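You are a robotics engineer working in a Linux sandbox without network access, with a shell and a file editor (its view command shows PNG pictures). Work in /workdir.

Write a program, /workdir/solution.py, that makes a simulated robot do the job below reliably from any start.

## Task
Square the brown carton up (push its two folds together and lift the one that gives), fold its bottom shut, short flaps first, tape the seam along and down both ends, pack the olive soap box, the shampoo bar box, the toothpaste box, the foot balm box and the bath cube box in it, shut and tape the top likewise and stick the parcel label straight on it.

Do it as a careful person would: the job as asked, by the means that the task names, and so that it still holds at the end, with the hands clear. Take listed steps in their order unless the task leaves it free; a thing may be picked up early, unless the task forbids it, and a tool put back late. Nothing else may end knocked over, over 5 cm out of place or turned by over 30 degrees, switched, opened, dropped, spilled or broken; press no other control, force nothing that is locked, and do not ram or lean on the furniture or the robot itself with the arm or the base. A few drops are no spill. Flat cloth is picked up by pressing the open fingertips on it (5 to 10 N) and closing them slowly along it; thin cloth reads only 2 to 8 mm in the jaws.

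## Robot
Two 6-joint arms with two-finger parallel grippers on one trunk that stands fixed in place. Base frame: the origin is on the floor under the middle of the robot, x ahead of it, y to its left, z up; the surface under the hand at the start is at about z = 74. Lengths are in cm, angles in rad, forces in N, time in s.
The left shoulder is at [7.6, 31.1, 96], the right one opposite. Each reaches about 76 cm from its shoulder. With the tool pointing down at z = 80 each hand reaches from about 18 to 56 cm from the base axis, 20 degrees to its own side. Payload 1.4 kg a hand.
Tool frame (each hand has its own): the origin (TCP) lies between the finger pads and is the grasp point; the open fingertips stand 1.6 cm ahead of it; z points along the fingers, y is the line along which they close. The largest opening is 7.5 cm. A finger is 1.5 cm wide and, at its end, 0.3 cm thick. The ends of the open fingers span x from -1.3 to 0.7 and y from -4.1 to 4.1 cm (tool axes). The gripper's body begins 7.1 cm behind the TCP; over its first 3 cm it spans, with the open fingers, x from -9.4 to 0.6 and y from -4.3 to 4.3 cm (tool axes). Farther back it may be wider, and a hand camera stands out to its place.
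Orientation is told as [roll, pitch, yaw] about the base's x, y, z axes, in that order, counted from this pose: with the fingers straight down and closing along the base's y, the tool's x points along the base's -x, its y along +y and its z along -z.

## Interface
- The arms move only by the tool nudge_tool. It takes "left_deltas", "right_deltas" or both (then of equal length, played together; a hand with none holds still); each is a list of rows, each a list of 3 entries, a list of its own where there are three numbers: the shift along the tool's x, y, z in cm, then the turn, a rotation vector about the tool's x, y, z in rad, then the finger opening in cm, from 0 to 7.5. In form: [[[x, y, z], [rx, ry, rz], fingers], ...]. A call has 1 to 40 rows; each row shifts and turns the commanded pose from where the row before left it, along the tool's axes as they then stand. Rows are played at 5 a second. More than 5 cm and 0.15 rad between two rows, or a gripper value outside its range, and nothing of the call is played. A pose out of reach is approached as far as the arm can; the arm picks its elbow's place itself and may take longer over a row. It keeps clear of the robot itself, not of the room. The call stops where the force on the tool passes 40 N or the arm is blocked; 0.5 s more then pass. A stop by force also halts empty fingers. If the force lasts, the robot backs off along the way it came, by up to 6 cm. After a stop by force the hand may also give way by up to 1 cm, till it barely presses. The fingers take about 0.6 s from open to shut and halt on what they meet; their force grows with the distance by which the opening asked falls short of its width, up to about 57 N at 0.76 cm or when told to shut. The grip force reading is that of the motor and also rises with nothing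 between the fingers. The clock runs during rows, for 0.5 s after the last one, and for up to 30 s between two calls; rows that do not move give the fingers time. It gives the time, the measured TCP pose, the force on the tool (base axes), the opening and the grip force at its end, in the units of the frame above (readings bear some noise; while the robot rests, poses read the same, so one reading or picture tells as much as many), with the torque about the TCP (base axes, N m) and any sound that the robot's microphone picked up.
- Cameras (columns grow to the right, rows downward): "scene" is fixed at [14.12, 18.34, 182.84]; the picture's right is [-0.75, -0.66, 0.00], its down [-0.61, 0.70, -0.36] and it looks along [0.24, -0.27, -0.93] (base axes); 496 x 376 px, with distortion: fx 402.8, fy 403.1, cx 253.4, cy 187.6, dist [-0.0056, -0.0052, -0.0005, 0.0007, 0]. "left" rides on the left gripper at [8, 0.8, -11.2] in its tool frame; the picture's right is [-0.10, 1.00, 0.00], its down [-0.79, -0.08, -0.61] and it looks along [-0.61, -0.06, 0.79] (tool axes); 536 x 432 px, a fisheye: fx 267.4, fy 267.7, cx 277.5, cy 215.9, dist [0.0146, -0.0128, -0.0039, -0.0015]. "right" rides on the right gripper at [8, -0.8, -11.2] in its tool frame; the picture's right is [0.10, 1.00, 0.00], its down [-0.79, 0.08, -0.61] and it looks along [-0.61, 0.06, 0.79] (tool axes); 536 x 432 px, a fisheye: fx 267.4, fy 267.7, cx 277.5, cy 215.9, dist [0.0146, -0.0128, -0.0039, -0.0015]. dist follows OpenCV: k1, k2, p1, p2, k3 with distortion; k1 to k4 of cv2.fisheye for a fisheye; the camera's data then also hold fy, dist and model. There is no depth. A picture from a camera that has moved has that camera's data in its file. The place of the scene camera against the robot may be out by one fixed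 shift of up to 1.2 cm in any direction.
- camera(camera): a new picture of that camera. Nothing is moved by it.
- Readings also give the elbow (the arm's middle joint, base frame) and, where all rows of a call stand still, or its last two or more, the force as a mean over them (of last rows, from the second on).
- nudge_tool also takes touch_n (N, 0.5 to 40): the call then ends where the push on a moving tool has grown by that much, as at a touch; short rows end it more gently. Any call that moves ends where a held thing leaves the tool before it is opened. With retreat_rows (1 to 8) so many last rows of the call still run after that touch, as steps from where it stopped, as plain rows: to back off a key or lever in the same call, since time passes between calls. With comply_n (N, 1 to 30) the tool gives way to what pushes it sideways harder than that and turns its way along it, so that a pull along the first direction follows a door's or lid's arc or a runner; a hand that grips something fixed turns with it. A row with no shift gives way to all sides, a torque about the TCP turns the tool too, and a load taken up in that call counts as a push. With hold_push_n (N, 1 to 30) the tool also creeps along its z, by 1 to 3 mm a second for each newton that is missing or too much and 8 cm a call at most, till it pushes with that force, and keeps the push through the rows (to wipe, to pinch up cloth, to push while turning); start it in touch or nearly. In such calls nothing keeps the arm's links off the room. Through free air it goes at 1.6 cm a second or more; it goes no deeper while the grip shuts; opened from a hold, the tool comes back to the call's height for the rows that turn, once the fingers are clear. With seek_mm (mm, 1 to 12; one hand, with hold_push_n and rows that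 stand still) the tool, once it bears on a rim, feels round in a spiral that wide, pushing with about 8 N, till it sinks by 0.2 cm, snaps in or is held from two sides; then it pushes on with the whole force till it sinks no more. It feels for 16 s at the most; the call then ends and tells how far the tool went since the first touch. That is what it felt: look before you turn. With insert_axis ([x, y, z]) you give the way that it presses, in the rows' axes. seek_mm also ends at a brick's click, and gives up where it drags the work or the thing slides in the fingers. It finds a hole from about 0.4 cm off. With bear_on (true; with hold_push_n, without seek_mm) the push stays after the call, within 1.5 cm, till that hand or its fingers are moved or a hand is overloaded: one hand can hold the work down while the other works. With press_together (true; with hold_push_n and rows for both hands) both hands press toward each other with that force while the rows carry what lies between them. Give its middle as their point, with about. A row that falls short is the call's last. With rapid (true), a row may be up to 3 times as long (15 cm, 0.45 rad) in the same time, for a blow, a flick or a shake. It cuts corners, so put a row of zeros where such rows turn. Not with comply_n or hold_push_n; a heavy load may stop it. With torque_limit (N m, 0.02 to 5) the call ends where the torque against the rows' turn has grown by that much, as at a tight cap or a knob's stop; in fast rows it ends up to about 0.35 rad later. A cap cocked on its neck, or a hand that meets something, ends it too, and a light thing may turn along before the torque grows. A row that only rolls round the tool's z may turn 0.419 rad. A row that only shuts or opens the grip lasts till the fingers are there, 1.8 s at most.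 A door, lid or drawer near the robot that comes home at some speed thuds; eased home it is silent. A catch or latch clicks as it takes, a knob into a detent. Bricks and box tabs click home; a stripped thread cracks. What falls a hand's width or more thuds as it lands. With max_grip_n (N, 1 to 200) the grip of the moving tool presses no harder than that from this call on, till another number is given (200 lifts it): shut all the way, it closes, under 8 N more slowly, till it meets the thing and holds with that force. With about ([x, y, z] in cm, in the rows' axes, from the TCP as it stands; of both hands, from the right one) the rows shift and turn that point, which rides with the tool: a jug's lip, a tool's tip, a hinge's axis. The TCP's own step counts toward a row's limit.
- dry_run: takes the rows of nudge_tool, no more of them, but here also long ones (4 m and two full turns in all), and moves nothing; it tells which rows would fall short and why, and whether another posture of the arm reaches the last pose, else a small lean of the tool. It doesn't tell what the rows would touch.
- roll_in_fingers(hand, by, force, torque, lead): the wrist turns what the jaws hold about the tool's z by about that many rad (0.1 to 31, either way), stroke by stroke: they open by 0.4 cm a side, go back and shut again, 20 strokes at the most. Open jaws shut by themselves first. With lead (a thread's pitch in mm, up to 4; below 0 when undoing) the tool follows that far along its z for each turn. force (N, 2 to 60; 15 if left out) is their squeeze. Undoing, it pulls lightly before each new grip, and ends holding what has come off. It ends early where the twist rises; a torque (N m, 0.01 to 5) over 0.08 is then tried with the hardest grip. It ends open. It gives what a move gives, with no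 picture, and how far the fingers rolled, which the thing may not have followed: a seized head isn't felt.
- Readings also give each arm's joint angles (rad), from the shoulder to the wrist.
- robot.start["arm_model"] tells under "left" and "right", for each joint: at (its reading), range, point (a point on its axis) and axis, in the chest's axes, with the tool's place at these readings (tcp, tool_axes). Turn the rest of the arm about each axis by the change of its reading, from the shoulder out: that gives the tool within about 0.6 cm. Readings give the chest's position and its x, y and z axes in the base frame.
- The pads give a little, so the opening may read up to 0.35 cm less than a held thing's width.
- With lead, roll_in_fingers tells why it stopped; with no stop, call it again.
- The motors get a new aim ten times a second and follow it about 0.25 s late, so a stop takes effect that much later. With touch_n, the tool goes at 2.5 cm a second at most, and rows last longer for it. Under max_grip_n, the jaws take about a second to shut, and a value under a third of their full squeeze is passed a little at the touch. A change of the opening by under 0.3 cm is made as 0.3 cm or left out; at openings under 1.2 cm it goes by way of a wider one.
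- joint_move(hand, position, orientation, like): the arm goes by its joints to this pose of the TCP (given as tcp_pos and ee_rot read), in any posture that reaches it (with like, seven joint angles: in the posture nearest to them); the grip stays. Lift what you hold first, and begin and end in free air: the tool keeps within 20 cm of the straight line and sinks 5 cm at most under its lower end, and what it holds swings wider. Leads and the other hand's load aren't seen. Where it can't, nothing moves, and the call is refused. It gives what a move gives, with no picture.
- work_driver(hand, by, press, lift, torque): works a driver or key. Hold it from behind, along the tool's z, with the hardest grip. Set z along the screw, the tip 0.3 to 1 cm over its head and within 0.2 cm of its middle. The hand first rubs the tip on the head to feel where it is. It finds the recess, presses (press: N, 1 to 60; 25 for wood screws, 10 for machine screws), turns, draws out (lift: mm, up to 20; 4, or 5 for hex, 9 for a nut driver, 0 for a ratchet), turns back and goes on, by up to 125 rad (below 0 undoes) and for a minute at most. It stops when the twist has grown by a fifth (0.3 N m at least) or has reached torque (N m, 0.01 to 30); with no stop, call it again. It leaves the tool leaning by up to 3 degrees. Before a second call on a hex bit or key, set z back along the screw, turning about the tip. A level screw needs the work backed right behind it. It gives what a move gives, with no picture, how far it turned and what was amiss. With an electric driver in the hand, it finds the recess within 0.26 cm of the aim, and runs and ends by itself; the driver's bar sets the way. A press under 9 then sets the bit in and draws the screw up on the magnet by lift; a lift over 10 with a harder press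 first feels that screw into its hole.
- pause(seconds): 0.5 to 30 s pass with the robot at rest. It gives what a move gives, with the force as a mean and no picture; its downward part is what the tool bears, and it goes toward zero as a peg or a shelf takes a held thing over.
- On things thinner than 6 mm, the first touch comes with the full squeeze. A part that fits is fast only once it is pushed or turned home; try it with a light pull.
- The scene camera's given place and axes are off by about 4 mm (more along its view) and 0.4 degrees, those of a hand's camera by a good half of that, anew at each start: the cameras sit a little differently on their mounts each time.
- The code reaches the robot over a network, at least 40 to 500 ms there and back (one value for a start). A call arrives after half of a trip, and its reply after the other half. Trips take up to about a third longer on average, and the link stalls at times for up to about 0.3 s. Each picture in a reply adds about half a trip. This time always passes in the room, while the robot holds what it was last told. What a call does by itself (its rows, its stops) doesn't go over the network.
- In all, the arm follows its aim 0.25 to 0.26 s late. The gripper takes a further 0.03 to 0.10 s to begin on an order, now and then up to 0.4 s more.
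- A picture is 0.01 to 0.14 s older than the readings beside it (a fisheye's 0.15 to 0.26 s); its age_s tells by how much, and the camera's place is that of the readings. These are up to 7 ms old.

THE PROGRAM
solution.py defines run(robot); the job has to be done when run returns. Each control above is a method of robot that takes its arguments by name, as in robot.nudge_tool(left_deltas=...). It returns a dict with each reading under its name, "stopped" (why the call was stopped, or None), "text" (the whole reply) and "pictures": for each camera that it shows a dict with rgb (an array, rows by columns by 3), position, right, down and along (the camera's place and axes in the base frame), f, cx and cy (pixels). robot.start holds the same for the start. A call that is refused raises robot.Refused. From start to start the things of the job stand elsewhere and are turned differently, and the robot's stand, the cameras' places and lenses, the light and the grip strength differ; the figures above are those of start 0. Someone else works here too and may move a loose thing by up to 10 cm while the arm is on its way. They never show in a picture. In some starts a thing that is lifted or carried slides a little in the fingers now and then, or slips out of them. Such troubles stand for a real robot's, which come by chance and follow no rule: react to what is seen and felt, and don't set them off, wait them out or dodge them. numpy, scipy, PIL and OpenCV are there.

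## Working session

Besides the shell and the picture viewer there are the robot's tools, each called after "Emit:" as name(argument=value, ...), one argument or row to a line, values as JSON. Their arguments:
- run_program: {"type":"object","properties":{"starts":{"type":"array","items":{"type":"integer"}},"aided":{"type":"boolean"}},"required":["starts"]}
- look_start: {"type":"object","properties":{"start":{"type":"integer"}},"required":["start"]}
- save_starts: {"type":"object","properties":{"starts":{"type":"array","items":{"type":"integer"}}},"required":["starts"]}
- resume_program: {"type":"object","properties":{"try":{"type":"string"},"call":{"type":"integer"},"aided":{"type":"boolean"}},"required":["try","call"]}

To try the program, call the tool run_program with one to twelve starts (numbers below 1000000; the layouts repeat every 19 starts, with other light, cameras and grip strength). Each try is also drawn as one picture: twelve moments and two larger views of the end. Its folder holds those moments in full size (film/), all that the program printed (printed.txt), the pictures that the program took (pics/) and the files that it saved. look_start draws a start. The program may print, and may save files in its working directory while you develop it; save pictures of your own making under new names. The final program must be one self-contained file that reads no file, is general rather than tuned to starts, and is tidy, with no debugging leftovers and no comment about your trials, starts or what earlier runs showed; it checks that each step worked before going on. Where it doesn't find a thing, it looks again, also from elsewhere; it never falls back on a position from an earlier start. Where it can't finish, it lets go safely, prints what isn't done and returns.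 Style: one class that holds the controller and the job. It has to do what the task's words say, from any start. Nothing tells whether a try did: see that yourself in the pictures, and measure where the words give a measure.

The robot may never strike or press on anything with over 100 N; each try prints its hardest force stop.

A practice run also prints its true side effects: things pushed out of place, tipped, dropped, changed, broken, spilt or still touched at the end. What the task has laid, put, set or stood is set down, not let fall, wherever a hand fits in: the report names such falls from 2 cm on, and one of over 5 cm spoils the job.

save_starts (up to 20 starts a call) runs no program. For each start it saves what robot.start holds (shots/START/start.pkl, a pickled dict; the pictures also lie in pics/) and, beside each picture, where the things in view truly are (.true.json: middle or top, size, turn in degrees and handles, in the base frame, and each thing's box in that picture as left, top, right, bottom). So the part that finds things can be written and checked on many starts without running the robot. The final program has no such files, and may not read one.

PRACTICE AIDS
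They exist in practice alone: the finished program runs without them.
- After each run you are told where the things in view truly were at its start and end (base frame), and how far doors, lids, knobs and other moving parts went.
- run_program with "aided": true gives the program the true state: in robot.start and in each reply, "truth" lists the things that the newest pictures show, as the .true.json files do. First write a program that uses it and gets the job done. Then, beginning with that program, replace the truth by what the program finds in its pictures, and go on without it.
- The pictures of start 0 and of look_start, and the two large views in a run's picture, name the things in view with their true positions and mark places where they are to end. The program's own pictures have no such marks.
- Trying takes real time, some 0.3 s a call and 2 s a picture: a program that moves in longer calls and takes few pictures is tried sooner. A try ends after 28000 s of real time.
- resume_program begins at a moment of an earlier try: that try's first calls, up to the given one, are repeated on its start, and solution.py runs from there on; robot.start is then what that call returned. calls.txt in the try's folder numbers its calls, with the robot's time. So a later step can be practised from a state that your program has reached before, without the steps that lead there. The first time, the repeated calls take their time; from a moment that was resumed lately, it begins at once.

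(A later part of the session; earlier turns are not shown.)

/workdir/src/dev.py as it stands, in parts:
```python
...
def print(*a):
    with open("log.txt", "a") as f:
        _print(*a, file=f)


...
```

```bash
cd /workdir; cat w/lg.sh; awk '/^== gun/,0' runs/086_start316/log.txt | cut -c1-200 | tail -50; cat w/see.py; cat w/v11.py
```

```text
#!/bin/bash
# lg.sh RUN_START FROM TO : log lines between two call numbers
f=/workdir/runs/${1%_*}_start${1#*_}/log.txt
awk -v a=$2 -v b=$3 '{ if (match($0,/(T|R|L |\[|call |TROUBLE [a-z0-9]+ )[0-9]+[] hs]/)) { s=substr($0,RSTART,RLENGTH); gsub(/TROUBLE [a-z0-9]+ /,"",s); gsub(/[^0-9]/,"",s); if ($0 !~ /choose|pair|clear|slip|lead|foot_top|tilt /) n=s+0 } if (n>=a && n<=b) print }' $f | grep -v "find.*s\]\|cpu\|MOVED\[" | cut -c1-${4:-200}
      top 1 (1.00 0.56)
   SEE[476] (41.0 -6.9 79.3) yaw -33 sh 90 fl (90 90 90 90) agree 0.95 sup 0.99 (1.20 0.89 1.12 1.15 1.17 1.18 1.18) | err (0.4 0.6) yaw -1.1 sh 0.0  [44.9, -0.6, 79.2] | exp (-0.0 -0.0) 0 0
   find[476s] gun 0.00/0.99/(-0.0) (35 -43 14) at (34.8 -43.2 14.1)
   find[478s] feeder 0.60/0.90/(0.0) (59 -32 2) err (0.2 0.3 -1.0)
   choose lay the label [(-0.25, 'right', ((10, 27, -1), 1, -1))]
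   find[480h] feeder 0.00/0.62/(0.2) (59 -32 3) err (-0.1 0.8 -0.2)
   find[480h] feeder 0.31/0.62/(0.2) (59 -32 3) err (-0.1 0.8 -0.2)
!! TROUBLE label 480 the feeder is not where it was | None | confirm < take_label < stick_label < attempt
Trouble: the feeder is not where it was.
      top 1 (1.00 0.56)
   SEE[484] (41.0 -6.9 79.3) yaw -33 sh 90 fl (90 91 90 90) agree 0.95 sup 0.99 (1.19 0.89 1.12 1.15 1.16 1.17 1.17) | err (0.4 0.6) yaw -1.1 sh 0.0  [44.9, -0.6, 79.2] | exp (0.0 0.0) -0 0
   find[484s] gun 0.00/0.99/(-0.0) (35 -43 14) at (34.8 -43.2 14.1)
   find[486s] feeder 0.60/0.90/(0.0) (59 -32 2) err (0.2 0.3 -1.0)
   choose lay the label [(-0.25, 'right', ((10, 27, -1), 1, -1))]
   find[488h] feeder 0.00/0.60/(0.0) (60 -32 2) err (1.2 1.1 -0.6)
   find[488h] feeder 0.29/0.60/(0.0) (60 -32 2) err (1.2 1.1 -0.6)
!! TROUBLE label 488 the feeder is not where it was | None | confirm < take_label < stick_label < attempt
Trouble: the feeder is not where it was.
      top 1 (1.00 0.56)
   SEE[492] (41.0 -7.0 79.3) yaw -33 sh 90 fl (90 91 90 90) agree 0.95 sup 0.99 (1.19 0.89 1.12 1.15 1.17 1.17 1.17) | err (0.4 0.6) yaw -1.1 sh 0.0  [44.9, -0.6, 79.2] | exp (-0.0 0.0) 0 0
   find[492s] gun 0.00/0.99/(-0.0) (35 -43 14) at (34.8 -43.2 14.1)
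   find[494s] feeder 0.60/0.90/(0.0) (59 -32 2) err (0.2 0.3 -1.0)
   choose lay the label [(-0.25, 'right', ((10, 27, -1), 1, -1))]
   find[496h] feeder 0.00/0.65/(0.2) (59 -32 3) err (-0.1 0.7 -0.3)
   find[496h] feeder 0.33/0.61/(-0.0) (60 -32 2) err (1.2 1.0 -0.6)
!! TROUBLE label 496 the feeder is not where it was | None | confirm < take_label < stick_label < attempt
Trouble: the feeder is not where it was.
      top 1 (1.00 0.56)
   SEE[500] (41.0 -7.0 79.3) yaw -33 sh 90 fl (90 90 90 90) agree 0.95 sup 0.99 (1.19 0.89 1.12 1.15 1.17 1.17 1.17) | err (0.4 0.6) yaw -1.1 sh 0.0  [44.9, -0.6, 79.2] | exp (0.0 0.0) -0 0
   find[500s] gun 0.00/0.99/(-0.0) (35 -43 14) at (34.8 -43.2 14.1)
   find[502s] feeder 0.60/0.90/(0.0) (59 -32 2) err (0.2 0.3 -1.0)
   choose lay the label [(-0.25, 'right', ((10, 27, -1), 1, -1))]
   find[504h] feeder 0.00/0.66/(0.2) (59 -32 3) err (-0.1 0.8 -0.2)
   !! near right -0.2 feeder in fingers<take_label<stick_label
     L 508 pinched [('(-29.9 -11.5 -2.2)', 36, 1, [81.5, 83.2])] 0.03 (5.9 -0.3 -3.6) 
   !! near right 0.0 feeder in take_label<stick_label<attempt
     L 510 peeled [('(-21.2 -17.6 6.4)', 36, 41, [87.5, 94.5])] 0.03 (-0.0 0.1 0.1) 
   choose lay the label [(-0.0, 'right', (1, -1))]
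      still (1.00 0.00)
     L 513 over [('(-2.3 2.2 7.1)', 0, 41, [88.2, 95.3])] 0.03 (0.3 -0.5 0.3) 
     L 515 laid [('(-0.7 2.4 0.8)', 0, 0, [84.5, 86.3])] 0.03 (1.5 -0.4 -0.2) 
     L 518 left [('(-0.5 2.4 -0.1)', 0, 0, [84.5, 84.5])] 1.53 (-0.1 -0.1 0.9) 
   find[520s] label 0.74/1.00/(0.0) (43 -4 147) err (0.2 0.7 -0.5)
   choose press the label on [(-0.75, 'left', (0, -30)), (-0.25, 'right', (0, -10))]
      still (1.00 0.40)
     L 525 pressed [('(-0.5 2.4 -0.1)', 0, 0, [84.5, 84.5])] 4.05 (-0.1 -0.6 1.2) 
   SEE[527] (40.9 -6.9 79.3) yaw -33 sh 90 fl (90 82 90 103) agree 0.91 sup 0.99 (1.16) | err (0.3 0.6) yaw -1.1 sh 0.0  [44.9, -0.6, 79.2] | exp (0.0 -0.0) -0 0
   find[528s] label 0.75/1.00/(0.0) (43 -4 146) err (0.2 0.7 -0.6)
== label call 528 t=1393
   cpu 106
"""see.py cols scale run:call[:x0,y0,x1,y1] ... (run may be left out after the first)"""
from vis import *
ims=[]; run=None
for a in sys.argv[3:]:
    p=a.split(':')
    if '_' in p[0]: run=p.pop(0).replace('_','_start')
    im=cv2.imread(pic_of(run,int(p[0])))
    if len(p)>1: c=[int(v) for v in p[1].split(',')]; im=im[c[1]:c[3],c[0]:c[2]]
    sc=float(sys.argv[2]); im=cv2.resize(im,None,fx=sc,fy=sc,interpolation=cv2.INTER_CUBIC if sc>1 else cv2.INTER_AREA)
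    cv2.putText(im,run[-3:]+':'+p[0],(3,14),0,0.5,(0,255,255),1); ims.append(im)
sheet(ims,int(sys.argv[1]))
"""v11.py name run:call ... draws the thing as believed after that look"""
from vis import *
def looks(run):
    out={}
    with open(f'/workdir/runs/{run}/looks.pkl','rb') as f:
        while True:
            try: L=revive(pickle.load(f)); out[L[0]]=L
            except EOFError: return out
def view_of(run,call,L=None):
    L=(L or looks(run))[call]; p=pic(pic_of(run,call)); v=developed(p,L[2].balls)
    return p,L[2]._replace(tint=v.tint,light=v.light),L
def ctl(L):
    c=dummy(); c.blocks=dict(L[7]); c.poses=dict(L[8]); c.robot.truth=L[6]; c.robot.n=L[0]; return c
if __name__=="__main__":
  ims=[]
  for a in sys.argv[2:]:
    run,call=a.split(':'); run=run.replace('_','_start'); p,v,L=view_of(run,int(call)); c=ctl(L)
    name=sys.argv[1]; ok=c.find(name,v,c.poses.get(name,(48,-48))[:2],14)
    im=canvas(p)
    t=c.poses.get(name,c.true_of(name))
    if t is not None:
        cols,bl=zip(*((co,b) for co,bs in looks_of(name) for b in bs)); draw(im,v,moved(bl,*t),cols,screens=c.screens(name))
    ims.append(im)
  sheet(ims,3)
```

```bash
cd /workdir/w; python3 v11.py feeder 086_316:480 086_316:488; grep -h "h\] feeder" ../runs/08[06]_start*/log.txt | cut -c1-100
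```

```text
   find[480h] feeder 0.31/0.62/(0.2) (59 -32 3) err (-0.1 0.8 -0.2)
   find[488h] feeder 0.29/0.60/(0.0) (60 -32 2) err (1.2 1.1 -0.6)
   find[495h] feeder 0.00/0.64/(-0.2) (67 -25 1) err (0.7 0.3 0.9)
   find[495h] feeder 0.32/0.64/(-0.2) (67 -25 1) err (0.7 0.3 1.0)
   find[503h] feeder 0.00/0.65/(-0.2) (67 -25 1) err (0.7 0.3 0.9)
   find[503h] feeder 0.33/0.65/(-0.2) (67 -25 1) err (0.7 0.3 0.9)
   find[511h] feeder 0.00/0.64/(-0.2) (67 -25 1) err (0.7 0.3 1.0)
   find[511h] feeder 0.33/0.65/(-0.2) (67 -25 1) err (0.7 0.3 1.0)
   find[445h] feeder 0.00/0.71/(0.2) (62 -30 -23) err (2.5 0.5 0.9)
   find[531h] feeder 0.00/0.70/(0.3) (73 -40 37) err (0.2 0.6 9.3)
   find[492h] feeder 0.00/0.72/(0.4) (55 -29 1) err (-0.9 0.6 0.5)
   find[93h] feeder 0.34/0.84/(-0.6) (63 -36 -2) err (-0.2 -0.3 0.8)
   find[477h] feeder 0.00/0.78/(0.3) (51 -44 -0) err (-0.1 1.3 -0.0)
   find[523h] feeder 0.00/0.72/(0.4) (59 -37 6) err (-0.0 0.1 -0.2)
   find[524h] feeder 0.00/0.68/(0.3) (64 -36 37) err (-1.2 0.3 9.8)
   find[502h] feeder 0.00/0.72/(0.2) (72 -41 1) err (1.0 -0.8 0.7)
   find[465h] feeder 0.00/0.72/(0.1) (65 -27 -3) err (-0.9 0.1 1.5)
   find[472h] feeder 0.00/0.60/(0.0) (60 -32 2) err (1.2 1.1 -0.6)
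   find[472h] feeder 0.33/0.60/(0.0) (60 -32 2) err (1.2 1.1 -0.6)
   find[480h] feeder 0.00/0.62/(0.2) (59 -32 3) err (-0.1 0.8 -0.2)
   find[480h] feeder 0.31/0.62/(0.2) (59 -32 3) err (-0.1 0.8 -0.2)
   find[488h] feeder 0.00/0.60/(0.0) (60 -32 2) err (1.2 1.1 -0.6)
   find[488h] feeder 0.29/0.60/(0.0) (60 -32 2) err (1.2 1.1 -0.6)
   find[496h] feeder 0.00/0.65/(0.2) (59 -32 3) err (-0.1 0.7 -0.3)
   find[496h] feeder 0.33/0.61/(-0.0) (60 -32 2) err (1.2 1.0 -0.6)
   find[504h] feeder 0.00/0.66/(0.2) (59 -32 3) err (-0.1 0.8 -0.2)
   find[700h] feeder 0.00/0.69/(0.3) (63 -35 -3) err (0.6 -0.1 -0.4)
   find[485h] feeder 0.00/0.71/(0.4) (72 -42 37) err (-0.3 -0.8 9.0)
```

View /workdir/w/m.png

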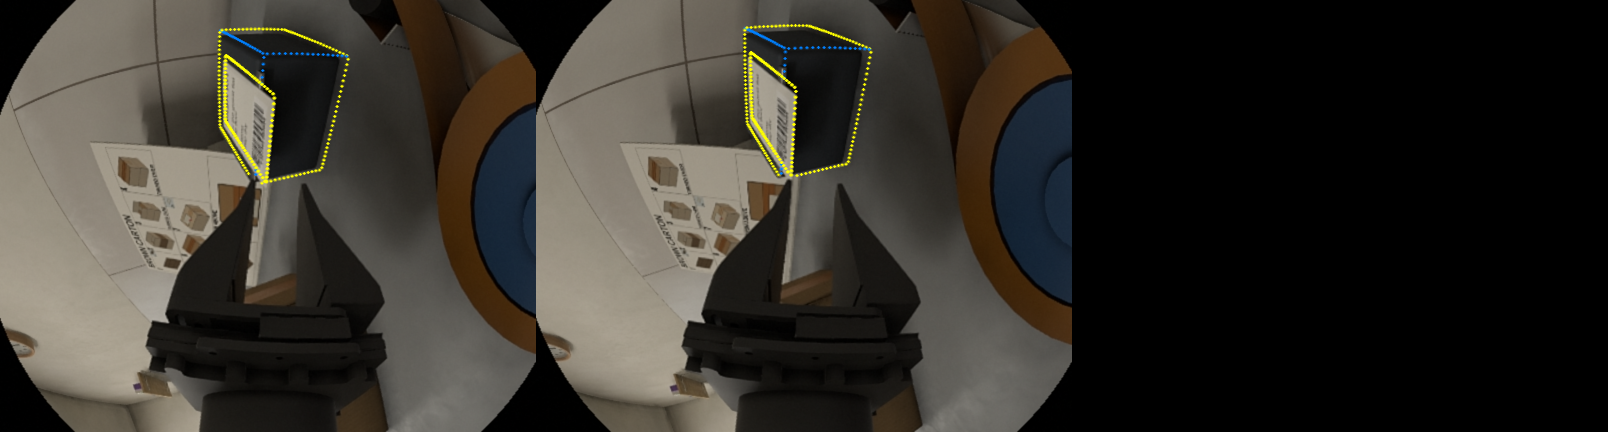

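```bash
cd /workdir/w; grep -H "\] feeder" ../runs/086_start366/log.txt ../runs/086_start312/log.txt | cut -c1-140; grep -h " L [0-9]" ../runs/086_start366/log.txt ../runs/086_start312/log.txt | cut -c1-140; python3 v11.py feeder 086_366:485 086_312:524  086_366:483; grep -n "def true_of" -A22 ../src/dev.py
```

```text
../runs/086_start366/log.txt:   find[3s] feeder 0.62/0.92/(-0.0) (72 -42 25) err (-0.1 -1.1 -3.2)
../runs/086_start366/log.txt:   find[50s] feeder 0.65/0.92/(-0.0) (72 -42 25) err (-0.1 -1.1 -3.3)
../runs/086_start366/log.txt:   find[483s] feeder 0.64/0.92/(-0.0) (72 -42 25) err (-0.1 -1.1 -3.3)
../runs/086_start366/log.txt:   find[485h] feeder 0.00/0.71/(0.4) (72 -42 37) err (-0.3 -0.8 9.0)
../runs/086_start312/log.txt:   find[3s] feeder 0.64/0.90/(0.0) (64 -36 27) err (-0.5 -0.5 0.1)
../runs/086_start312/log.txt:   find[50s] feeder 0.66/0.90/(0.0) (64 -36 27) err (-0.5 -0.5 0.0)
../runs/086_start312/log.txt:   find[522s] feeder 0.66/0.90/(0.0) (64 -36 27) err (-0.5 -0.5 0.1)
../runs/086_start312/log.txt:   find[524h] feeder 0.00/0.68/(0.3) (64 -36 37) err (-1.2 0.3 9.8)
     L 489 pinched [('(-44.7 -12.0 -2.1)', 64, 3, [81.5, 83.4])] 0.04 (2.4 -0.4 -2.0) 
     L 491 peeled [('(-40.7 -21.3 6.5)', 64, 40, [87.6, 94.5])] 0.04 (-3.2 0.5 1.2) 
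     L 494 over [('(2.7 5.0 7.6)', -5, 41, [88.6, 95.7])] 0.04 (-1.0 -1.8 0.1) 
     L 496 laid [('(1.4 5.0 0.9)', -5, 3, [84.5, 86.6])] 0.04 (-0.1 -0.8 0.3) 
     L 499 left [('(1.1 5.1 -0.1)', -5, 0, [84.4, 84.5])] 1.54 (-0.5 -1.3 1.0) 
     L 506 pressed [('(1.1 5.1 -0.1)', -5, 0, [84.4, 84.5])] 4.03 (-0.0 -0.3 1.2) 
     L 528 pinched [('(-36.7 -12.1 -2.1)', 63, 5, [81.5, 83.5])] 0.04 (7.2 -1.0 -4.6) 
     L 530 peeled [('(-32.2 -21.6 6.0)', 62, 41, [87.0, 94.2])] 0.04 (2.9 -0.2 -1.3) 
     L 533 over [('(2.3 4.0 7.2)', -6, 40, [88.2, 95.3])] 0.04 (0.4 1.2 0.7) 
     L 535 laid [('(1.4 4.1 0.8)', -5, 2, [84.4, 86.4])] 0.04 (1.2 1.0 0.2) 
     L 538 left [('(1.1 4.0 -0.1)', -6, 2, [84.4, 84.6])] 1.55 (-0.4 -0.9 1.5) 
     L 545 pressed [('(1.1 4.0 -0.1)', -6, 0, [84.4, 84.5])] 3.96 (-0.1 -0.7 2.6) 
   find[485h] feeder 0.32/0.71/(0.2) (74 -43 38) err (1.3 -2.2 10.2)
   find[524h] feeder 0.35/0.71/(0.1) (66 -37 38) err (0.8 -1.2 11.3)
   find[483s] feeder 0.64/0.92/(-0.0) (72 -42 25) err (-0.1 -1.1 -3.3)
139:    def true_of(self, name):
140-        T = {t["name"].replace("brown carton ", ""): t for t in self.robot.truth or []}
141-        t = T.get({"gun": "blue tape gun", "feeder": "parcel label", "label": "parcel label", "flat": "brown carton"}.get(name, name))
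142-        if t:
143-            return np.array([*(np.array(t["centre"]) + 8 * heading(t["yaw"]) * (name == "flat"))[:2], t["yaw"] + 90 * (name in ("feeder", "label"))])
144-
145-    def off(self, name, pose):
146-        t = self.true_of(name)
147-        if t is None:
148-            return "at " + F(pose)
149-        e = np.array(pose) - t
150-        return "err " + F([*e[:2], wrapped(e[2], 90 if name in ("shampoo bar box", "foot balm box") else 180 if name in (*BOXES, "label") else 360)])
151-
152-    def dbg_found(self, name, view, score, support, pose):
153-        print(f"   find[{self.robot.n}{'h' if view.lens[3] else 's'}] {name[:7]} {self.__dict__.pop('score', 0):.2f}/{support:.2f}/{score} {F(pose, 0)} {self.off(name, pose)}")
154-
155-    def dbg_thing(self, name, pose):
156-        print(f"   laid[{self.robot.n}] {name[:7]} {F(pose, 0)} {self.off(name, pose)}")
157-
158-    def flap_angles(self):
159-        T = self.truth(quiet=True)
160-        c = T.get("brown carton", {})
161-        return " ".join(f"{''.join(w[0] for w in k.split())}={t['now']:.0f}" for k, t in T.items() if k.endswith("flap") and abs(t["now"]) > 0.6 and ("top" in k) == bool(self.carton.shut)) + f" {c.get('centre', '')}"
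```

View /workdir/w/m.png

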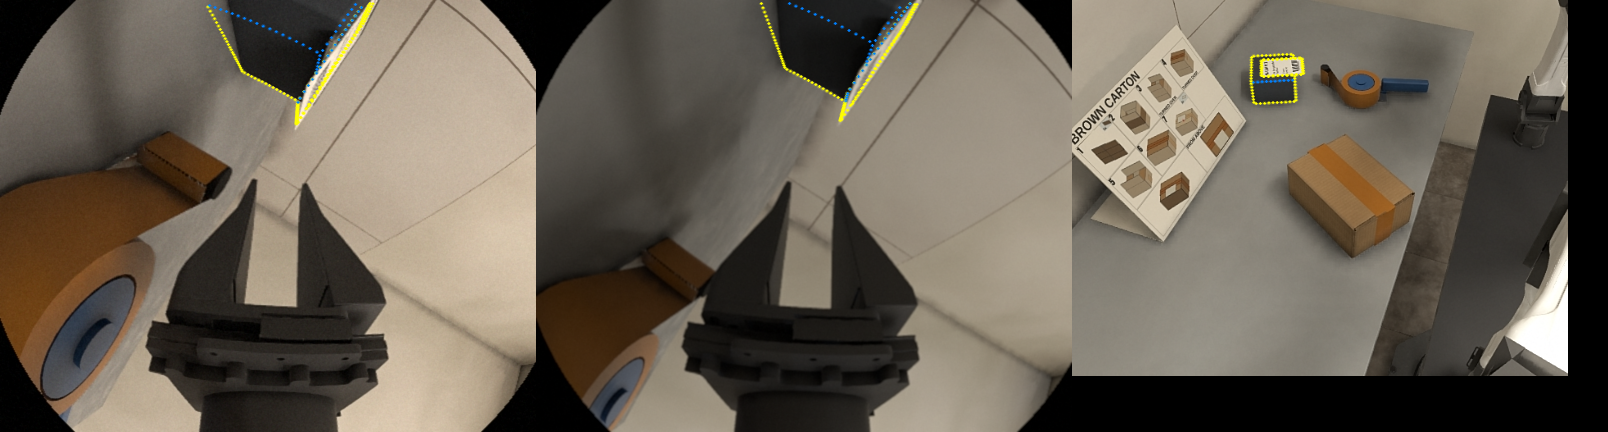

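```bash
cd /workdir; awk '/^== p5/,/^== fold2/' runs/086_start312/log.txt | grep -v "find\[" | cut -c1-230 | sed -n 8,75p
```

```text
   ** MOVED[367] shampoo bar box [48.5, -2.6, 76.4] -132.0 -> [45.2, -11.3, 76.3] -180.0 hand 20
   ** MOVED[367] toothpaste box [45.4, 0.1, 79.5] -42.0 -> [45.0, -7.2, 79.4] -89.0 hand 16
   ** MOVED[367] foot balm box [43.2, -7.3, 76.7] 46.0 -> [38.1, -10.6, 76.7] -2.0 hand 16
  T367 led wall=89 bbf=90 btf=-5 lbf=91 ltf=-1 ([49.7, -3.5, 79.2], -89.0, 90) 
       l: e=(-0.1 0.1 0.1) f=(-0.4 0.2 -0.3) g=0.25 r: e=(0.1 -0.1 0.2) f=(-0.3 -0.2 -0.5) g=0.29 
      top 1 (0.01 0.00)
      top 1 (0.07 0.00)
      top 1 (0.01 0.00)
      top 1 (0.01 0.00)
   SEE[371] (41.0 -4.1 79.3) yaw -89 sh 90 fl (-0 -0 0 0) agree 0.87 sup 0.84 (1.08 0.64 1.05 1.03) | err (-0.5 -0.4) yaw 0.1 sh 0.0  [49.7, -3.5, 79.2] | exp (-0.0 0.1) -1 -0
   pair fold the short flaps -0.01 {'left': (180, 40, 0), 'right': (180, 40, 0)} ['(0.62 1.97)', '(0.49 2.07)']
      still (1.00 0.00)
  T374 pushed wall=89 bbf=90 lbf=90 ltf=159 rbf=90 rtf=112 ([49.7, -3.5, 79.2], -89.0, 90) 
       l: e=(-0.3 0.9 -0.3) f=(0.0 3.1 -1.6) g=0.0 r: e=(0.0 -0.8 -0.2) f=(0.1 0.2 -5.0) g=0.07 
   SEE[378] (41.0 -4.1 79.3) yaw -89 sh 90 fl (69 -0 90 -1) agree 0.93 sup 0.92 (1.16) | err (-0.5 -0.4) yaw 0.1 sh 0.0  [49.7, -3.5, 79.2] | exp (-0.0 0.0) 0 -0
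   pair take the carton by its flaps -1.87 {'left': (1, -40, 0, 7), 'right': (1, 10, 5, 0)} ['(0.27 6.09)', '(0.11 5.14)']
      still (1.00 0.26)
  T382 gripped wall=89 bbf=90 btf=-4 fbf=90 ltf=97 rtf=67 ([49.7, -3.5, 79.2], -89.0, 90) 
       l: e=(0.1 -0.0 0.2) f=(0.1 -0.3 -0.5) g=0.25 r: e=(-0.2 -0.1 0.1) f=(0.3 -0.3 -0.3) g=0.29 
   ** MOVED[383] olive soap box [45.0, -3.2, 76.1] 91.0 -> [42.3, -3.5, 76.1] 148.0 hand 16
   ** MOVED[383] shampoo bar box [45.2, -11.3, 76.2] -180.0 -> [49.2, -7.7, 76.2] -123.0 hand 20
   ** MOVED[383] toothpaste box [45.0, -7.1, 79.2] -89.0 -> [45.6, -5.6, 79.2] -32.0 hand 16
   ** MOVED[383] foot balm box [38.1, -10.6, 76.5] -2.0 -> [44.8, -13.3, 76.5] 55.0 hand 16
   ** MOVED[383] bath cube box [38.7, -3.2, 76.2] -89.0 -> [38.9, -8.8, 76.2] -32.0 hand 15
  T383 led wall=89 bbf=90 btf=-5 fbf=90 ltf=97 rtf=67 ([45.2, 0.3, 79.2], -32.0, 90) 
       l: e=(0.1 -0.0 0.3) f=(0.3 -0.3 -1.0) g=0.25 r: e=(0.0 -0.1 0.0) f=(0.2 0.0 -0.2) g=0.29 
   SEE[387] (40.4 -7.0 79.3) yaw -32 sh 90 fl (69 0 93 0) agree 0.90 sup 0.91 (1.13 0.64) | err (-0.4 -0.4) yaw -0.1 sh 0.0  [45.2, 0.3, 79.2] | exp (0.1 0.0) 1 -0
   choose hold the short flap down [(-0.59, 'right', (15, -20, 0))]
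      still (1.00 0.00)
  T390 pinned wall=89 bbf=90 btf=-1 fbf=90 rbf=90 rtf=112 ([45.2, 0.3, 79.2], -32.0, 90) 
       r: e=(-1.4 -0.1 -1.2) f=(-0.2 -0.4 -18.7) g=0.0 
   choose fold a long flap [(-2.25, 'left', (-5, (340, 50, 60)))]
      slip ['(1.23)']
      flap 392 (-1.8 6.5 -0.4 -0.4) rtf=112 btf=-1 [45.2, 0.3, 79.2]
      flap 393 (2.8 6.1 2.6 -0.1) rtf=112 ftf=4 btf=-1 [45.2, 0.3, 79.2]
      flap 394 (8.7 6.2 3.7 -0.3) rtf=112 ftf=9 btf=-1 [45.2, 0.3, 79.2]
      flap 395 (11.8 5.8 5.5 -0.3) rtf=112 ftf=12 btf=-1 [45.2, 0.3, 79.2]
      flap 396 (16.5 5.8 7.0 -0.0) rtf=112 ftf=16 btf=-1 [45.2, 0.3, 79.2]
      flap 397 (27.9 5.7 6.8 0.8) rtf=112 ftf=26 btf=-1 [45.2, 0.3, 79.2]
      flap 398 (37.2 5.7 7.4 2.2) rtf=112 ftf=35 btf=-1 [45.2, 0.3, 79.2]
   !! arms apart (cmd, aim) (0.9 2.2)
      flap 399 (50.5 5.8 6.6 3.3) rtf=112 ftf=48 btf=-1 [45.2, 0.3, 79.2]
   !! arms apart (cmd, aim) (0.8 2.5)
      flap 400 (64.4 5.9 5.9 2.3) rtf=112 ftf=63 btf=-1 ltf=97 [45.2, 0.3, 79.2]
   !! arms apart (cmd, aim) (1.1 2.9)
      flap 401 (77.7 5.6 5.1 2.1) rtf=112 ftf=77 btf=-1 ltf=97 [45.2, 0.3, 79.2]
   ## STOP[402] stopped in row 7 (left hand): the arm was blocked (hand on something outside); the commanded pose is now the measured one in fold_down<shut_long_flaps<fold_shut
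   !! arms apart (cmd, aim) (1.5 2.0)
  T403 pushed wall=89 bbf=90 btf=-1 fbf=90 ftf=91 rbf=90 rtf=109 ([45.3, 0.2, 79.2], -32.0, 90) 
       l: e=(0.6 0.6 -0.7) f=(-1.8 0.3 -6.3) g=0.0 
   choose fold a long flap [(-0.02, 'right', (-5, (100, 80, 0)))]
      slip ['(0.00)']
      flap 406 (4.5 11.4 -2.7 -18.1) ftf=90 rtf=90 btf=-1 ltf=97 [45.3, 0.2, 79.2]
  T406 pushed wall=89 btf=-1 fbf=90 ftf=90 ltf=97 rbf=90 rtf=90 ([45.3, 0.2, 79.2], -32.0, 90) 
       r: e=(1.4 0.4 4.6) f=(-2.1 -3.5 -17.9) g=0.0 
!! TROUBLE fold2 407 a long flap does not go down | None | fold_down < shut_long_flaps < fold_shut < attempt
Trouble: a long flap does not go down.
!! TROUBLE fold2 412 a move fell short: left hand out of reach, approached as far as the arm can: row 22 (row 22: joint 4 at its end (1 is at the shoulder); short by 3.7 cm and 0.105 rad) | None | play < play < move < travel
Trouble: a move fell short: left hand out of reach, approached as far as the arm can: row 22 (row 22: joint 4 at its end (1 is at the shoulder); short by 3.7 cm and 0.105 rad).
      top 1 (0.73 0.01)
   SEE[417] (39.6 -6.5 79.3) yaw -31 sh 90 fl (89 78 92 0) agree 0.92 sup 0.87 (1.14 0.89 1.11 1.13 1.13 1.14 1.13) | err (-0.4 -0.4) yaw -0.1 sh 0.0  [44.2, 0.9, 79.2] | exp (0.8 -0.5) -1 -0
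   choose fold a long flap [(-1.56, 'left', (-5, (0, 50, 45)))]
      slip ['(1.27)']
      flap 419 (-2.5 6.5 0.6 -0.0) ftf=52 rtf=87 ltf=97 btf=-1 [44.2, 0.9, 79.2]
      flap 420 (10.5 6.3 0.9 0.5) ftf=52 rtf=87 ltf=97 btf=-1 [44.2, 0.9, 79.2]
      flap 421 (24.1 6.5 0.8 0.7) ftf=52 rtf=87 ltf=97 btf=-1 [44.2, 0.9, 79.2]
      flap 422 (37.7 6.6 0.7 0.6) ftf=52 rtf=87 btf=-1 ltf=97 [44.2, 0.9, 79.2]
      flap 423 (52.7 6.2 0.7 0.7) ftf=53 rtf=87 btf=-1 ltf=97 [44.2, 0.9, 79.2]
```

```bash
cd /workdir; awk '/^== fold2/,/^== tape2/' runs/086_start318/log.txt | grep  "tape\|TROUBLE\|==\|SEE" | cut -c1-200 | head -40; grep -h "^      tape" runs/086_start3{05,14,15}/log.txt | cut -c1-150 | head -12
```

```text
== fold2 call 433 t=948
   !! near right -0.2 robot in roll<tape<tape_shut
   !! near right -0.0 robot in roll<tape<tape_shut
   SEE[490] (40.7 -7.2 79.3) yaw -31 sh 90 fl (90 90 90 90) agree 0.95 sup 1.00 (1.20 0.86 1.10 1.12 1.11 1.10 1.18) | err (0.0 0.0) yaw -0.3 sh 0.0   | exp (-0.1 0.0) -0 -0
      tape (9 9 9 9 9 9 9 9 9 9 8) (0.88 0.88 0.88 0.88 0.90 0.90 0.91 0.93 0.93 0.94 0.69)
      tape (9 1 0) (1.00 0.57 0.38)
!! TROUBLE tape2 492 the tape does not lie along the seam and down both ends | None | tape_shut < attempt
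Trouble: the tape does not lie along the seam and down both ends.
   SEE[496] (40.7 -7.2 79.3) yaw -31 sh 90 fl (90 90 90 90) agree 0.95 sup 1.00 (1.13 0.86 1.10 1.11 1.12 1.11 1.18) | err (0.9 -0.3) yaw -0.4 sh 0.0  [44.0, 0.1, 79.2] | exp (-0.0 0.0) 0 -0
   SEE[517] (40.7 -7.2 79.3) yaw -31 sh 90 fl (90 90 90 90) agree 0.96 sup 1.00 (1.12 0.88 1.10 1.11 1.11 1.10 1.19) | err (0.9 -0.3) yaw -0.4 sh 0.1  [44.0, 0.1, 79.2] | exp (-0.0 0.0) 0 -0
   !! near right -0.2 robot in roll<tape<tape_shut
   !! near right 0.0 robot in roll<tape<tape_shut
   !! near right 0.4 robot in roll<tape<tape_shut
   SEE[590] (40.7 -7.2 79.3) yaw -31 sh 90 fl (90 90 90 90) agree 0.95 sup 1.00 (1.20 0.86 1.11 1.11 1.12 1.11 1.18) | err (0.9 -0.2) yaw -0.4 sh 0.1  [44.0, 0.0, 79.2] | exp (-0.0 0.0) 0 -0
      tape (9 9 9 9 9 9 9 9 9 9 8) (0.89 0.89 0.87 0.88 0.90 0.90 0.91 0.93 0.93 0.94 0.72)
      tape (9 7 0) (1.02 0.68 0.37)
!! TROUBLE tape2 592 the tape does not lie along the seam and down both ends | None | tape_shut < attempt
Trouble: the tape does not lie along the seam and down both ends.
   SEE[596] (40.7 -7.2 79.3) yaw -31 sh 90 fl (90 90 90 90) agree 0.95 sup 1.00 (1.12 0.88 1.10 1.11 1.12 1.10 1.18) | err (0.9 -0.2) yaw -0.3 sh 0.1  [44.0, 0.0, 79.2] | exp (0.0 -0.0) -0 -0
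   SEE[618] (40.7 -7.2 79.3) yaw -31 sh 90 fl (90 90 90 90) agree 0.95 sup 1.00 (1.14 0.88 1.10 1.11 1.12 1.12 1.18) | err (0.9 -0.2) yaw -0.4 sh 0.1  [44.0, 0.0, 79.2] | exp (-0.0 0.0) 0 -0
   !! near right -0.5 robot in roll<tape<tape_shut
   !! near right -0.3 robot in roll<tape<tape_shut
   SEE[675] (40.7 -7.2 79.3) yaw -31 sh 90 fl (90 90 90 90) agree 0.96 sup 1.00 (1.21 0.86 1.10 1.11 1.11 1.11 1.19) | err (0.9 -0.2) yaw -0.5 sh 0.1  [44.0, 0.0, 79.2] | exp (-0.0 -0.0) 0 -0
      tape (9 9 9 9 9 9 9 9 9 9 9) (0.88 0.87 0.90 0.88 0.90 0.90 0.91 0.93 0.91 0.93 0.91)
      tape (9 9 9) (0.93 0.90 0.89)
      tape (9 9 9) (0.81 0.82 0.80)
== tape2 call 681 t=1428
      tape (9 9 9 9 9 9 9 9 9 9 9) (0.87 0.87 0.88 0.88 0.88 0.89 0.89 0.91 0.92 0.93 0.94)
      tape (8 8 8) (1.10 1.06 1.05)
      tape (9 8 9) (0.73 0.70 0.69)
      tape (9 9 9 9 9 9 9 9 9 9 9) (0.85 0.86 0.85 0.86 0.88 0.88 0.89 0.92 0.92 0.93 0.94)
      tape (8 9 8) (0.92 0.90 0.89)
      tape (9 9 9) (0.90 0.89 0.86)
      tape (9 9 9 9 9 9 9 9 9 9 9) (0.96 0.96 0.97 0.97 0.97 0.97 0.97 0.96 0.95 0.95 0.95)
      tape (9 9 9) (1.11 1.10 1.11)
      tape (9 7 6) (0.70 0.69 0.68)
      tape (9 9 9 9 9 9 9 9 9 9 9) (0.95 0.95 0.95 0.96 0.95 0.95 0.93 0.95 0.94 0.94 0.93)
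      tape (9 9 9) (1.11 1.09 1.09)
      tape (9 9 9) (0.80 0.84 0.82)
```

```bash
cd /workdir; awk '/^== fold2/,/^== tape2/' runs/086_start318/log.txt | grep -n "^ *R\|roll" | cut -c1-170 | sed -n 1,52p; grep -n "def dbg_roller" -A14 src/dev.py; cd w; python3 see.py 3 0.8 086_318:492 592 677
```

```text
11:  R445 (-8.0 4.0 -5.0) -> (-8.3 0.3 4.0) f (-0.0 -0.6 0.5)   
12:  R446 (-8.0 1.2 -5.0 0.0 3.0 -5.5) -> (-8.2 -4.9 2.1) f (-0.1 0.6 -4.9)   
13:  R447 (-16.5 -4.9 -5.0) -> (-16.5 0.1 -4.6) f (0.2 0.1 -0.5)   
14:  R448 (-13.0 -4.9 -5.0 4.5) -> (-12.8 0.1 -4.7) f (4.4 0.3 -0.5)    heard: rip
15:  R449 (-12.8 -1.2 -5.0 7.0 -1.0) -> (-12.3 0.0 -1.1) f (6.7 0.0 0.8)    heard: snap, rip
16:  R450 (-12.8 -0.0 -5.0 6.5 -1.0) -> (-12.4 0.3 0.2) f (6.1 -0.6 0.9)    heard: rip
17:  R451 (-12.8 0.1 -5.0 0.8) -> (-13.0 0.3 0.4) f (0.9 -0.1 -0.5)   
18:  R452 (-10.5 2.8 -5.0 0.0 -0.5) -> (-10.5 0.3 3.1) f (-0.0 -0.3 -0.0)   
19:  R453 (-10.5 2.1 -5.0 0.8 9.0) -> (-9.9 -0.1 2.1) f (0.7 0.6 -9.3)    heard: rip
20:  R454 (-9.3 2.1 -5.0 1.2 11.0) -> (-9.0 -0.0 2.0) f (1.1 -0.3 -10.9)    heard: rip
21:  R455 (-7.8 2.1 -5.0 1.2 11.0) -> (-7.7 0.1 2.0) f (1.1 -0.5 -10.6)   
22:  R456 (-6.3 2.1 -5.0 1.2 11.0) -> (-6.2 0.1 2.0) f (1.1 -0.5 -10.7)    heard: rip
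23:  R457 (-4.8 2.1 -5.0 1.2 11.0) -> (-4.9 0.1 2.0) f (1.1 -0.6 -10.6)    heard: rip
24:  R458 (-3.3 2.1 -5.0 1.2 11.0) -> (-3.4 0.1 2.0) f (1.1 -0.3 -10.7)    heard: rip
27:  R462 (-1.8 2.1 -1.0 1.2 11.0) -> (-0.9 -0.0 2.1) f (0.7 -0.5 -11.0)    heard: rip
28:  R463 (-0.2 2.1 4.0 1.2 11.0) -> (0.9 -0.1 2.1) f (0.6 -0.0 -11.6)    heard: rip
29:  R464 (1.4 2.1 10.0 1.2 11.0) -> (2.2 0.1 2.1) f (0.7 0.3 -11.8)    heard: rip
30:  R465 (3.0 2.1 17.0 1.2 10.5) -> (3.4 0.1 2.1) f (0.8 0.2 -10.9)   
31:  R466 (4.6 2.1 25.0 1.2 10.0) -> (4.6 0.2 2.2) f (1.1 -0.0 -10.1)    heard: rip
32:  R467 (6.2 2.1 33.0 1.2 9.5) -> (6.7 0.2 2.1) f (0.1 1.0 -10.8)    heard: rip
33:  R468 (7.7 2.1 42.0 1.2 9.0) -> (8.5 0.2 2.0) f (-0.5 1.3 -10.3)   
34:  R469 (9.3 2.1 50.0 1.2 7.5) -> (10.1 0.4 1.9) f (-0.3 0.9 -7.8)    heard: rip
35:  R470 (10.9 1.9 50.0 1.0 7.0) -> (11.5 0.3 1.8) f (-0.2 0.9 -7.6)   
36:  R471 (11.7 1.9 50.0 1.0 7.0) -> (12.2 0.3 1.8) f (-0.1 0.7 -7.5)   
37:  R472 (12.5 1.9 50.0 1.0 7.0) -> (15.2 0.4 -0.5) f (-0.9 0.1 -3.8)   
38:  R473 (15.2 -0.7 50.0) -> (15.4 0.4 -0.7) f (0.1 -0.9 0.2)   
39:  R474 (13.7 -0.7 50.0 -3.0 0.8) -> (13.9 0.1 -0.6) f (-3.7 0.7 -1.6)    heard: snap, rip
40:   !! near right -0.2 robot in roll<tape<tape_shut
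41:  R475 (13.9 -5.7 50.0 -5.0 1.0) -> (13.9 -0.0 -5.6) f (-5.8 0.8 -1.7)   
42:   !! near right -0.0 robot in roll<tape<tape_shut
43:  R476 (15.4 -5.1 40.0) -> (15.7 0.3 -5.0) f (-0.4 -0.1 -0.5)   
44:  R477 (16.9 -4.2 30.0) -> (17.1 0.4 -4.1) f (0.5 -1.4 1.0)   
45:  R478 (18.9 -3.6 30.0) -> (19.2 0.7 -3.2) f (0.1 -1.3 0.4)   
46:  R479 (20.9 -3.0 30.0) -> (21.3 0.6 -2.8) f (-0.0 -1.1 0.5)   
47:  R480 (22.9 -2.4 30.0) -> (23.3 0.5 -2.1) f (-0.4 -0.2 -0.4)    heard: snap
89:  R529 (-8.0 4.0 -5.0) -> (-8.1 -0.2 3.7) f (0.1 0.1 0.4) [44.0, 0.1, 79.2] -31.0 
90:  R530 (-8.0 1.2 -5.0 0.0 3.0 -5.5) -> (-8.4 -4.6 2.2) f (0.0 0.2 -5.3) [44.0, 0.1, 79.2] -31.0 
91:  R531 (-16.5 -4.8 -5.0) -> (-16.5 0.0 -4.7) f (0.2 0.3 -0.1) [44.0, 0.1, 79.2] -31.0 
92:  R532 (-13.0 -4.8 -5.0 4.5) -> (-12.7 -0.3 -5.0) f (4.4 -0.1 0.4) [44.0, 0.1, 79.2] -31.0 
93:  R533 (-12.7 -1.1 -5.0 7.0 -1.0) -> (-12.3 -0.2 -1.5) f (6.7 -0.8 2.0) [44.0, 0.1, 79.2] -31.0 
94:  R534 (-12.7 0.7 -5.0 6.5 -1.0) -> (-12.4 -0.2 0.2) f (6.3 -0.9 2.0) [44.0, 0.1, 79.2] -31.0 
95:  R535 (-12.7 0.2 -5.0 0.8) -> (-12.9 -0.2 -0.0) f (1.0 -0.5 0.5) [44.0, 0.1, 79.2] -31.0 
96:  R536 (-10.4 2.9 -5.0 0.0 -0.5) -> (-10.5 0.1 2.9) f (-0.0 -0.4 0.6) [44.0, 0.1, 79.2] -31.0 
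97:  R537 (-10.5 2.2 -5.0 0.8 9.0) -> (-10.2 -0.1 2.3) f (0.7 0.4 -9.3) [44.0, 0.1, 79.2] -31.0 
98:  R538 (-9.1 2.2 -5.0 1.2 11.0) -> (-9.2 -0.1 2.2) f (1.2 -0.4 -11.0) [44.0, 0.1, 79.2] -31.0 
99:  R539 (-7.6 2.2 -5.0 1.2 11.0) -> (-7.9 0.2 2.2) f (1.2 -0.9 -10.6) [44.0, 0.1, 79.2] -31.0 
100:  R540 (-6.1 2.2 -5.0 1.2 11.0) -> (-6.5 0.3 2.2) f (1.1 -1.5 -10.3) [44.0, 0.1, 79.2] -31.0 
101:  R541 (-9.1 2.2 -5.0 1.2 11.0) -> (-7.0 0.0 2.2) f (0.4 -1.4 -10.3) [44.0, 0.1, 79.2] -31.0 
102:  R542 (-7.6 2.2 -5.0 1.2 11.0) -> (-6.6 0.1 2.2) f (0.7 -1.3 -10.5) [44.0, 0.1, 79.2] -31.0 
103:  R543 (-6.1 2.2 -5.0 1.2 11.0) -> (-6.3 0.1 2.2) f (1.1 -0.9 -10.7) [44.0, 0.1, 79.2] -31.0 
104:  R544 (-4.6 2.2 -5.0 1.2 11.0) -> (-5.2 0.3 2.2) f (1.2 -1.0 -10.3) [44.0, 0.1, 79.2] -31.0 
105:  R545 (-3.1 2.2 -5.0 1.2 11.0) -> (-3.6 0.2 2.2) f (1.2 -1.1 -10.3) [44.0, 0.1, 79.2] -31.0 
92:    def dbg_roller(self, step):
93-        top, d, n = self.seam()
94-        at = self.aim["right"].at; p = self.point("right", at) - top; f = self.felt("right", at)
95-        c = (self.truth(quiet=True).get("brown carton") or {})
96-        print(f"  R{self.robot.n}", F(step), "->", F([p @ d, p @ n, p[2]]), "f", F([f @ d, f @ n, f[2]]), c.get("centre", ""), c.get("yaw", ""), self.last["stopped"] or "", *re.findall("heard.*", self.last["text"]))
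97-
98-    def dbg_pictures(self):
99-        self.robot.camera(camera="left")
100-        T = self.truth("", "scene", True)
101-        g = T.get("blue tape gun") or {}
102-        if "handles" in g:
103-            top, d, n = self.seam()
104-            v = unit(np.array(g["centre"]) - g["handles"][0]); R = frame(-n - (-n @ v) * v, v) @ turned(UP, -9.9)
105-            p = np.array(g["centre"]) + R @ GUN_ROLLER - top
106-            print("       TRUE roller", F([p @ d, p @ n, p[2]]), g["tilt"], g["yaw"])
```

View /workdir/w/m.png

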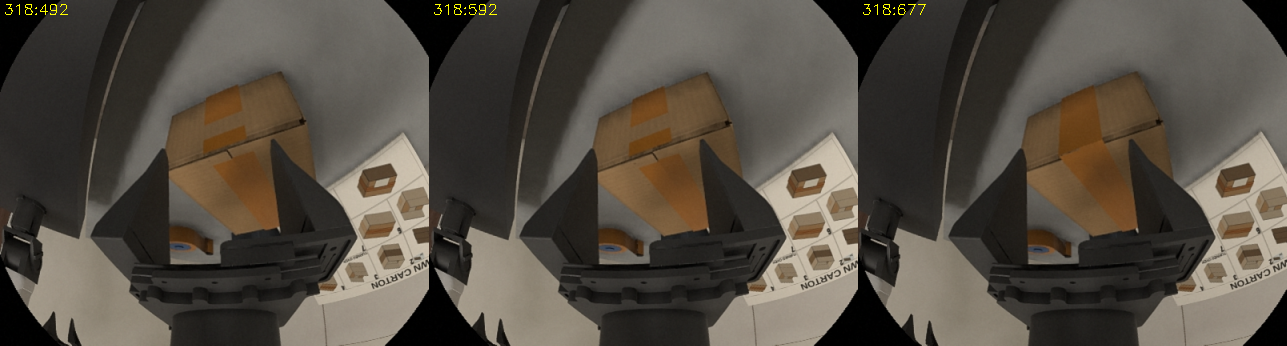

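```bash
cd /workdir; cat > w/r1.py <<'EOF'
import re,glob,sys
for f in sorted(glob.glob(sys.argv[1]+'/log.txt')):
    rows=[]
    for l in open(f):
        m=re.match(r'\s+R(\d+) \(([^)]*)\) -> \(([^)]*)\) f \(([^)]*)\)(.*)',l)
        if m:
            a=[float(x) for x in m[2].split()]; p=[float(x) for x in m[3].split()]; F=[float(x) for x in m[4].split()]
            rows.append((int(m[1]),a,p,F,('r' if 'rip' in m[5] else '')+('S' if 'snap' in m[5] else '')))
        elif 'tape (' in l and rows:
            k=next((i for i,r in enumerate(rows) if r[1][2]>=33),None)
            if k: print(f[-11:-8],rows[0][0],'lv',rows[k][1][1],' '.join(f"{r[2][0]:.1f}"+(f"/{r[2][2]:.1f}" if r[2][2]<r[1][1]-1 or r[1][1]<0.5 else '')+r[4] for r in rows[k:] if r[1][2]!=30 or 'S' in r[4]))
            rows=[]
EOF
python3 w/r1.py 'runs/086_start*'
```

```text
303 189 lv 1.5 6.5r 8.3r 9.9 11.0r 13.9/-0.9 14.1/-1.0 12.8/-1.3r 12.4/-6.0r 14.6/-5.6 21.9/-2.7S
303 420 lv 1.4 6.5r 8.0 9.7r 11.1r 12.3 15.5/-2.4 15.8/-1.5 13.0/-1.0 12.9/-6.1rS 14.6/-5.6 22.1/-2.8S
305 198 lv 1.3 6.5r 8.5r 10.0r 11.2 13.7/-0.2 13.9/-1.0 12.8/-1.4r 12.5/-6.1r 14.3/-5.6 21.9/-2.8S
305 453 lv 1.9 6.8r 8.3 10.0r 11.2r 12.0 15.0/-1.3 15.2/-1.1 13.6/-0.9r 13.6/-5.8rS 15.3/-5.4 23.0/-2.4S
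311 187 lv 1.7 7.0r 8.4 10.1r 11.2r 14.2/-0.3 14.7/-1.0 13.1/-1.5 13.0/-6.0r 14.8/-5.5 22.2/-2.6S
312 190 lv 1.4 6.8r 8.3r 9.9r 11.1 14.0/-1.6 14.1/-1.2 12.6/-1.2r 12.2/-6.1r 14.0/-5.6 21.7/-2.9S
312 454 lv 1.8 6.7r 8.5r 10.1 11.2r 11.9 15.0/-1.8 15.4/-1.7 13.1/-1.3 13.0/-6.1rS 15.0/-5.7 22.7/-2.9S
314 203 lv 1.5 7.1r 8.8r 10.6r 13.7/-2.1 13.9/-1.4 12.2/-1.1r 12.2/-5.9r 13.8/-5.4 21.4/-2.6S
314 433 lv 1.3 6.6r 8.2r 9.8r 11.0 13.8/-1.3 13.7/-1.3 12.4/-1.5 12.4/-6.3rS 13.8/-5.7 21.4/-2.7S
315 163 lv 1.6 6.7r 8.6r 10.1 11.4r 14.1/-1.1 14.4/-1.0 13.2/-1.2r 12.9/-6.0r 14.9/-5.6 22.4/-2.7S
315 395 lv 1.5 6.8r 8.3 9.7r 11.1r 11.9 15.0/-1.9 15.2/-1.7 13.0/-1.3 13.0/-6.2rS 14.8/-5.8 22.1/-2.9S
316 174 lv 1.5 6.8r 8.5r 10.3r 11.3 14.2/-1.6 14.4/-1.1 12.8/-1.3r 12.4/-6.0r 14.5/-5.7 21.8/-2.7S
316 403 lv 1.3 6.9r 8.5r 10.2r 11.3 14.0/-1.3 13.9/-1.2 12.8/-1.3r 12.8/-6.2rS 14.3/-5.7 21.8/-2.8S
318 200 lv 2.0 6.9r 8.6r 10.2 11.3r 14.3/0.2 14.9/-0.6 13.4/-0.8r 13.5/-5.5r 15.3/-5.2 22.9/-2.3S
318 445 lv 2.1 6.7r 8.5 10.1r 11.5 12.2 15.2/-0.5 15.4/-0.7 13.9/-0.6rS 13.9/-5.6 15.7/-5.0 23.3/-2.1S
318 529 lv 2.2 7.0 8.7 10.1 11.2 12.0 12.9 16.0/-1.3 16.6/-1.1 14.2/-0.9 14.2/-5.7 16.3/-5.3
318 630 lv 1.7 7.0r 8.5 10.1r 11.2r 11.9 15.0/-1.1 15.3/-1.3 13.7/-1.2r 13.7/-6.0rS 15.3/-5.6 22.9/-2.6S
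366 182 lv 1.6 6.8r 8.4r 9.8 11.0r 11.9 15.0/-1.9 15.4/-1.1 13.0/-0.9 12.5/-5.9r 14.9/-5.6 22.1/-2.6S
366 416 lv 1.4 7.1r 8.6r 9.9r 11.2 14.1/-1.2 14.3/-1.1 12.9/-1.3 12.8/-6.1rS 14.6/-5.4 22.2/-2.6S
```

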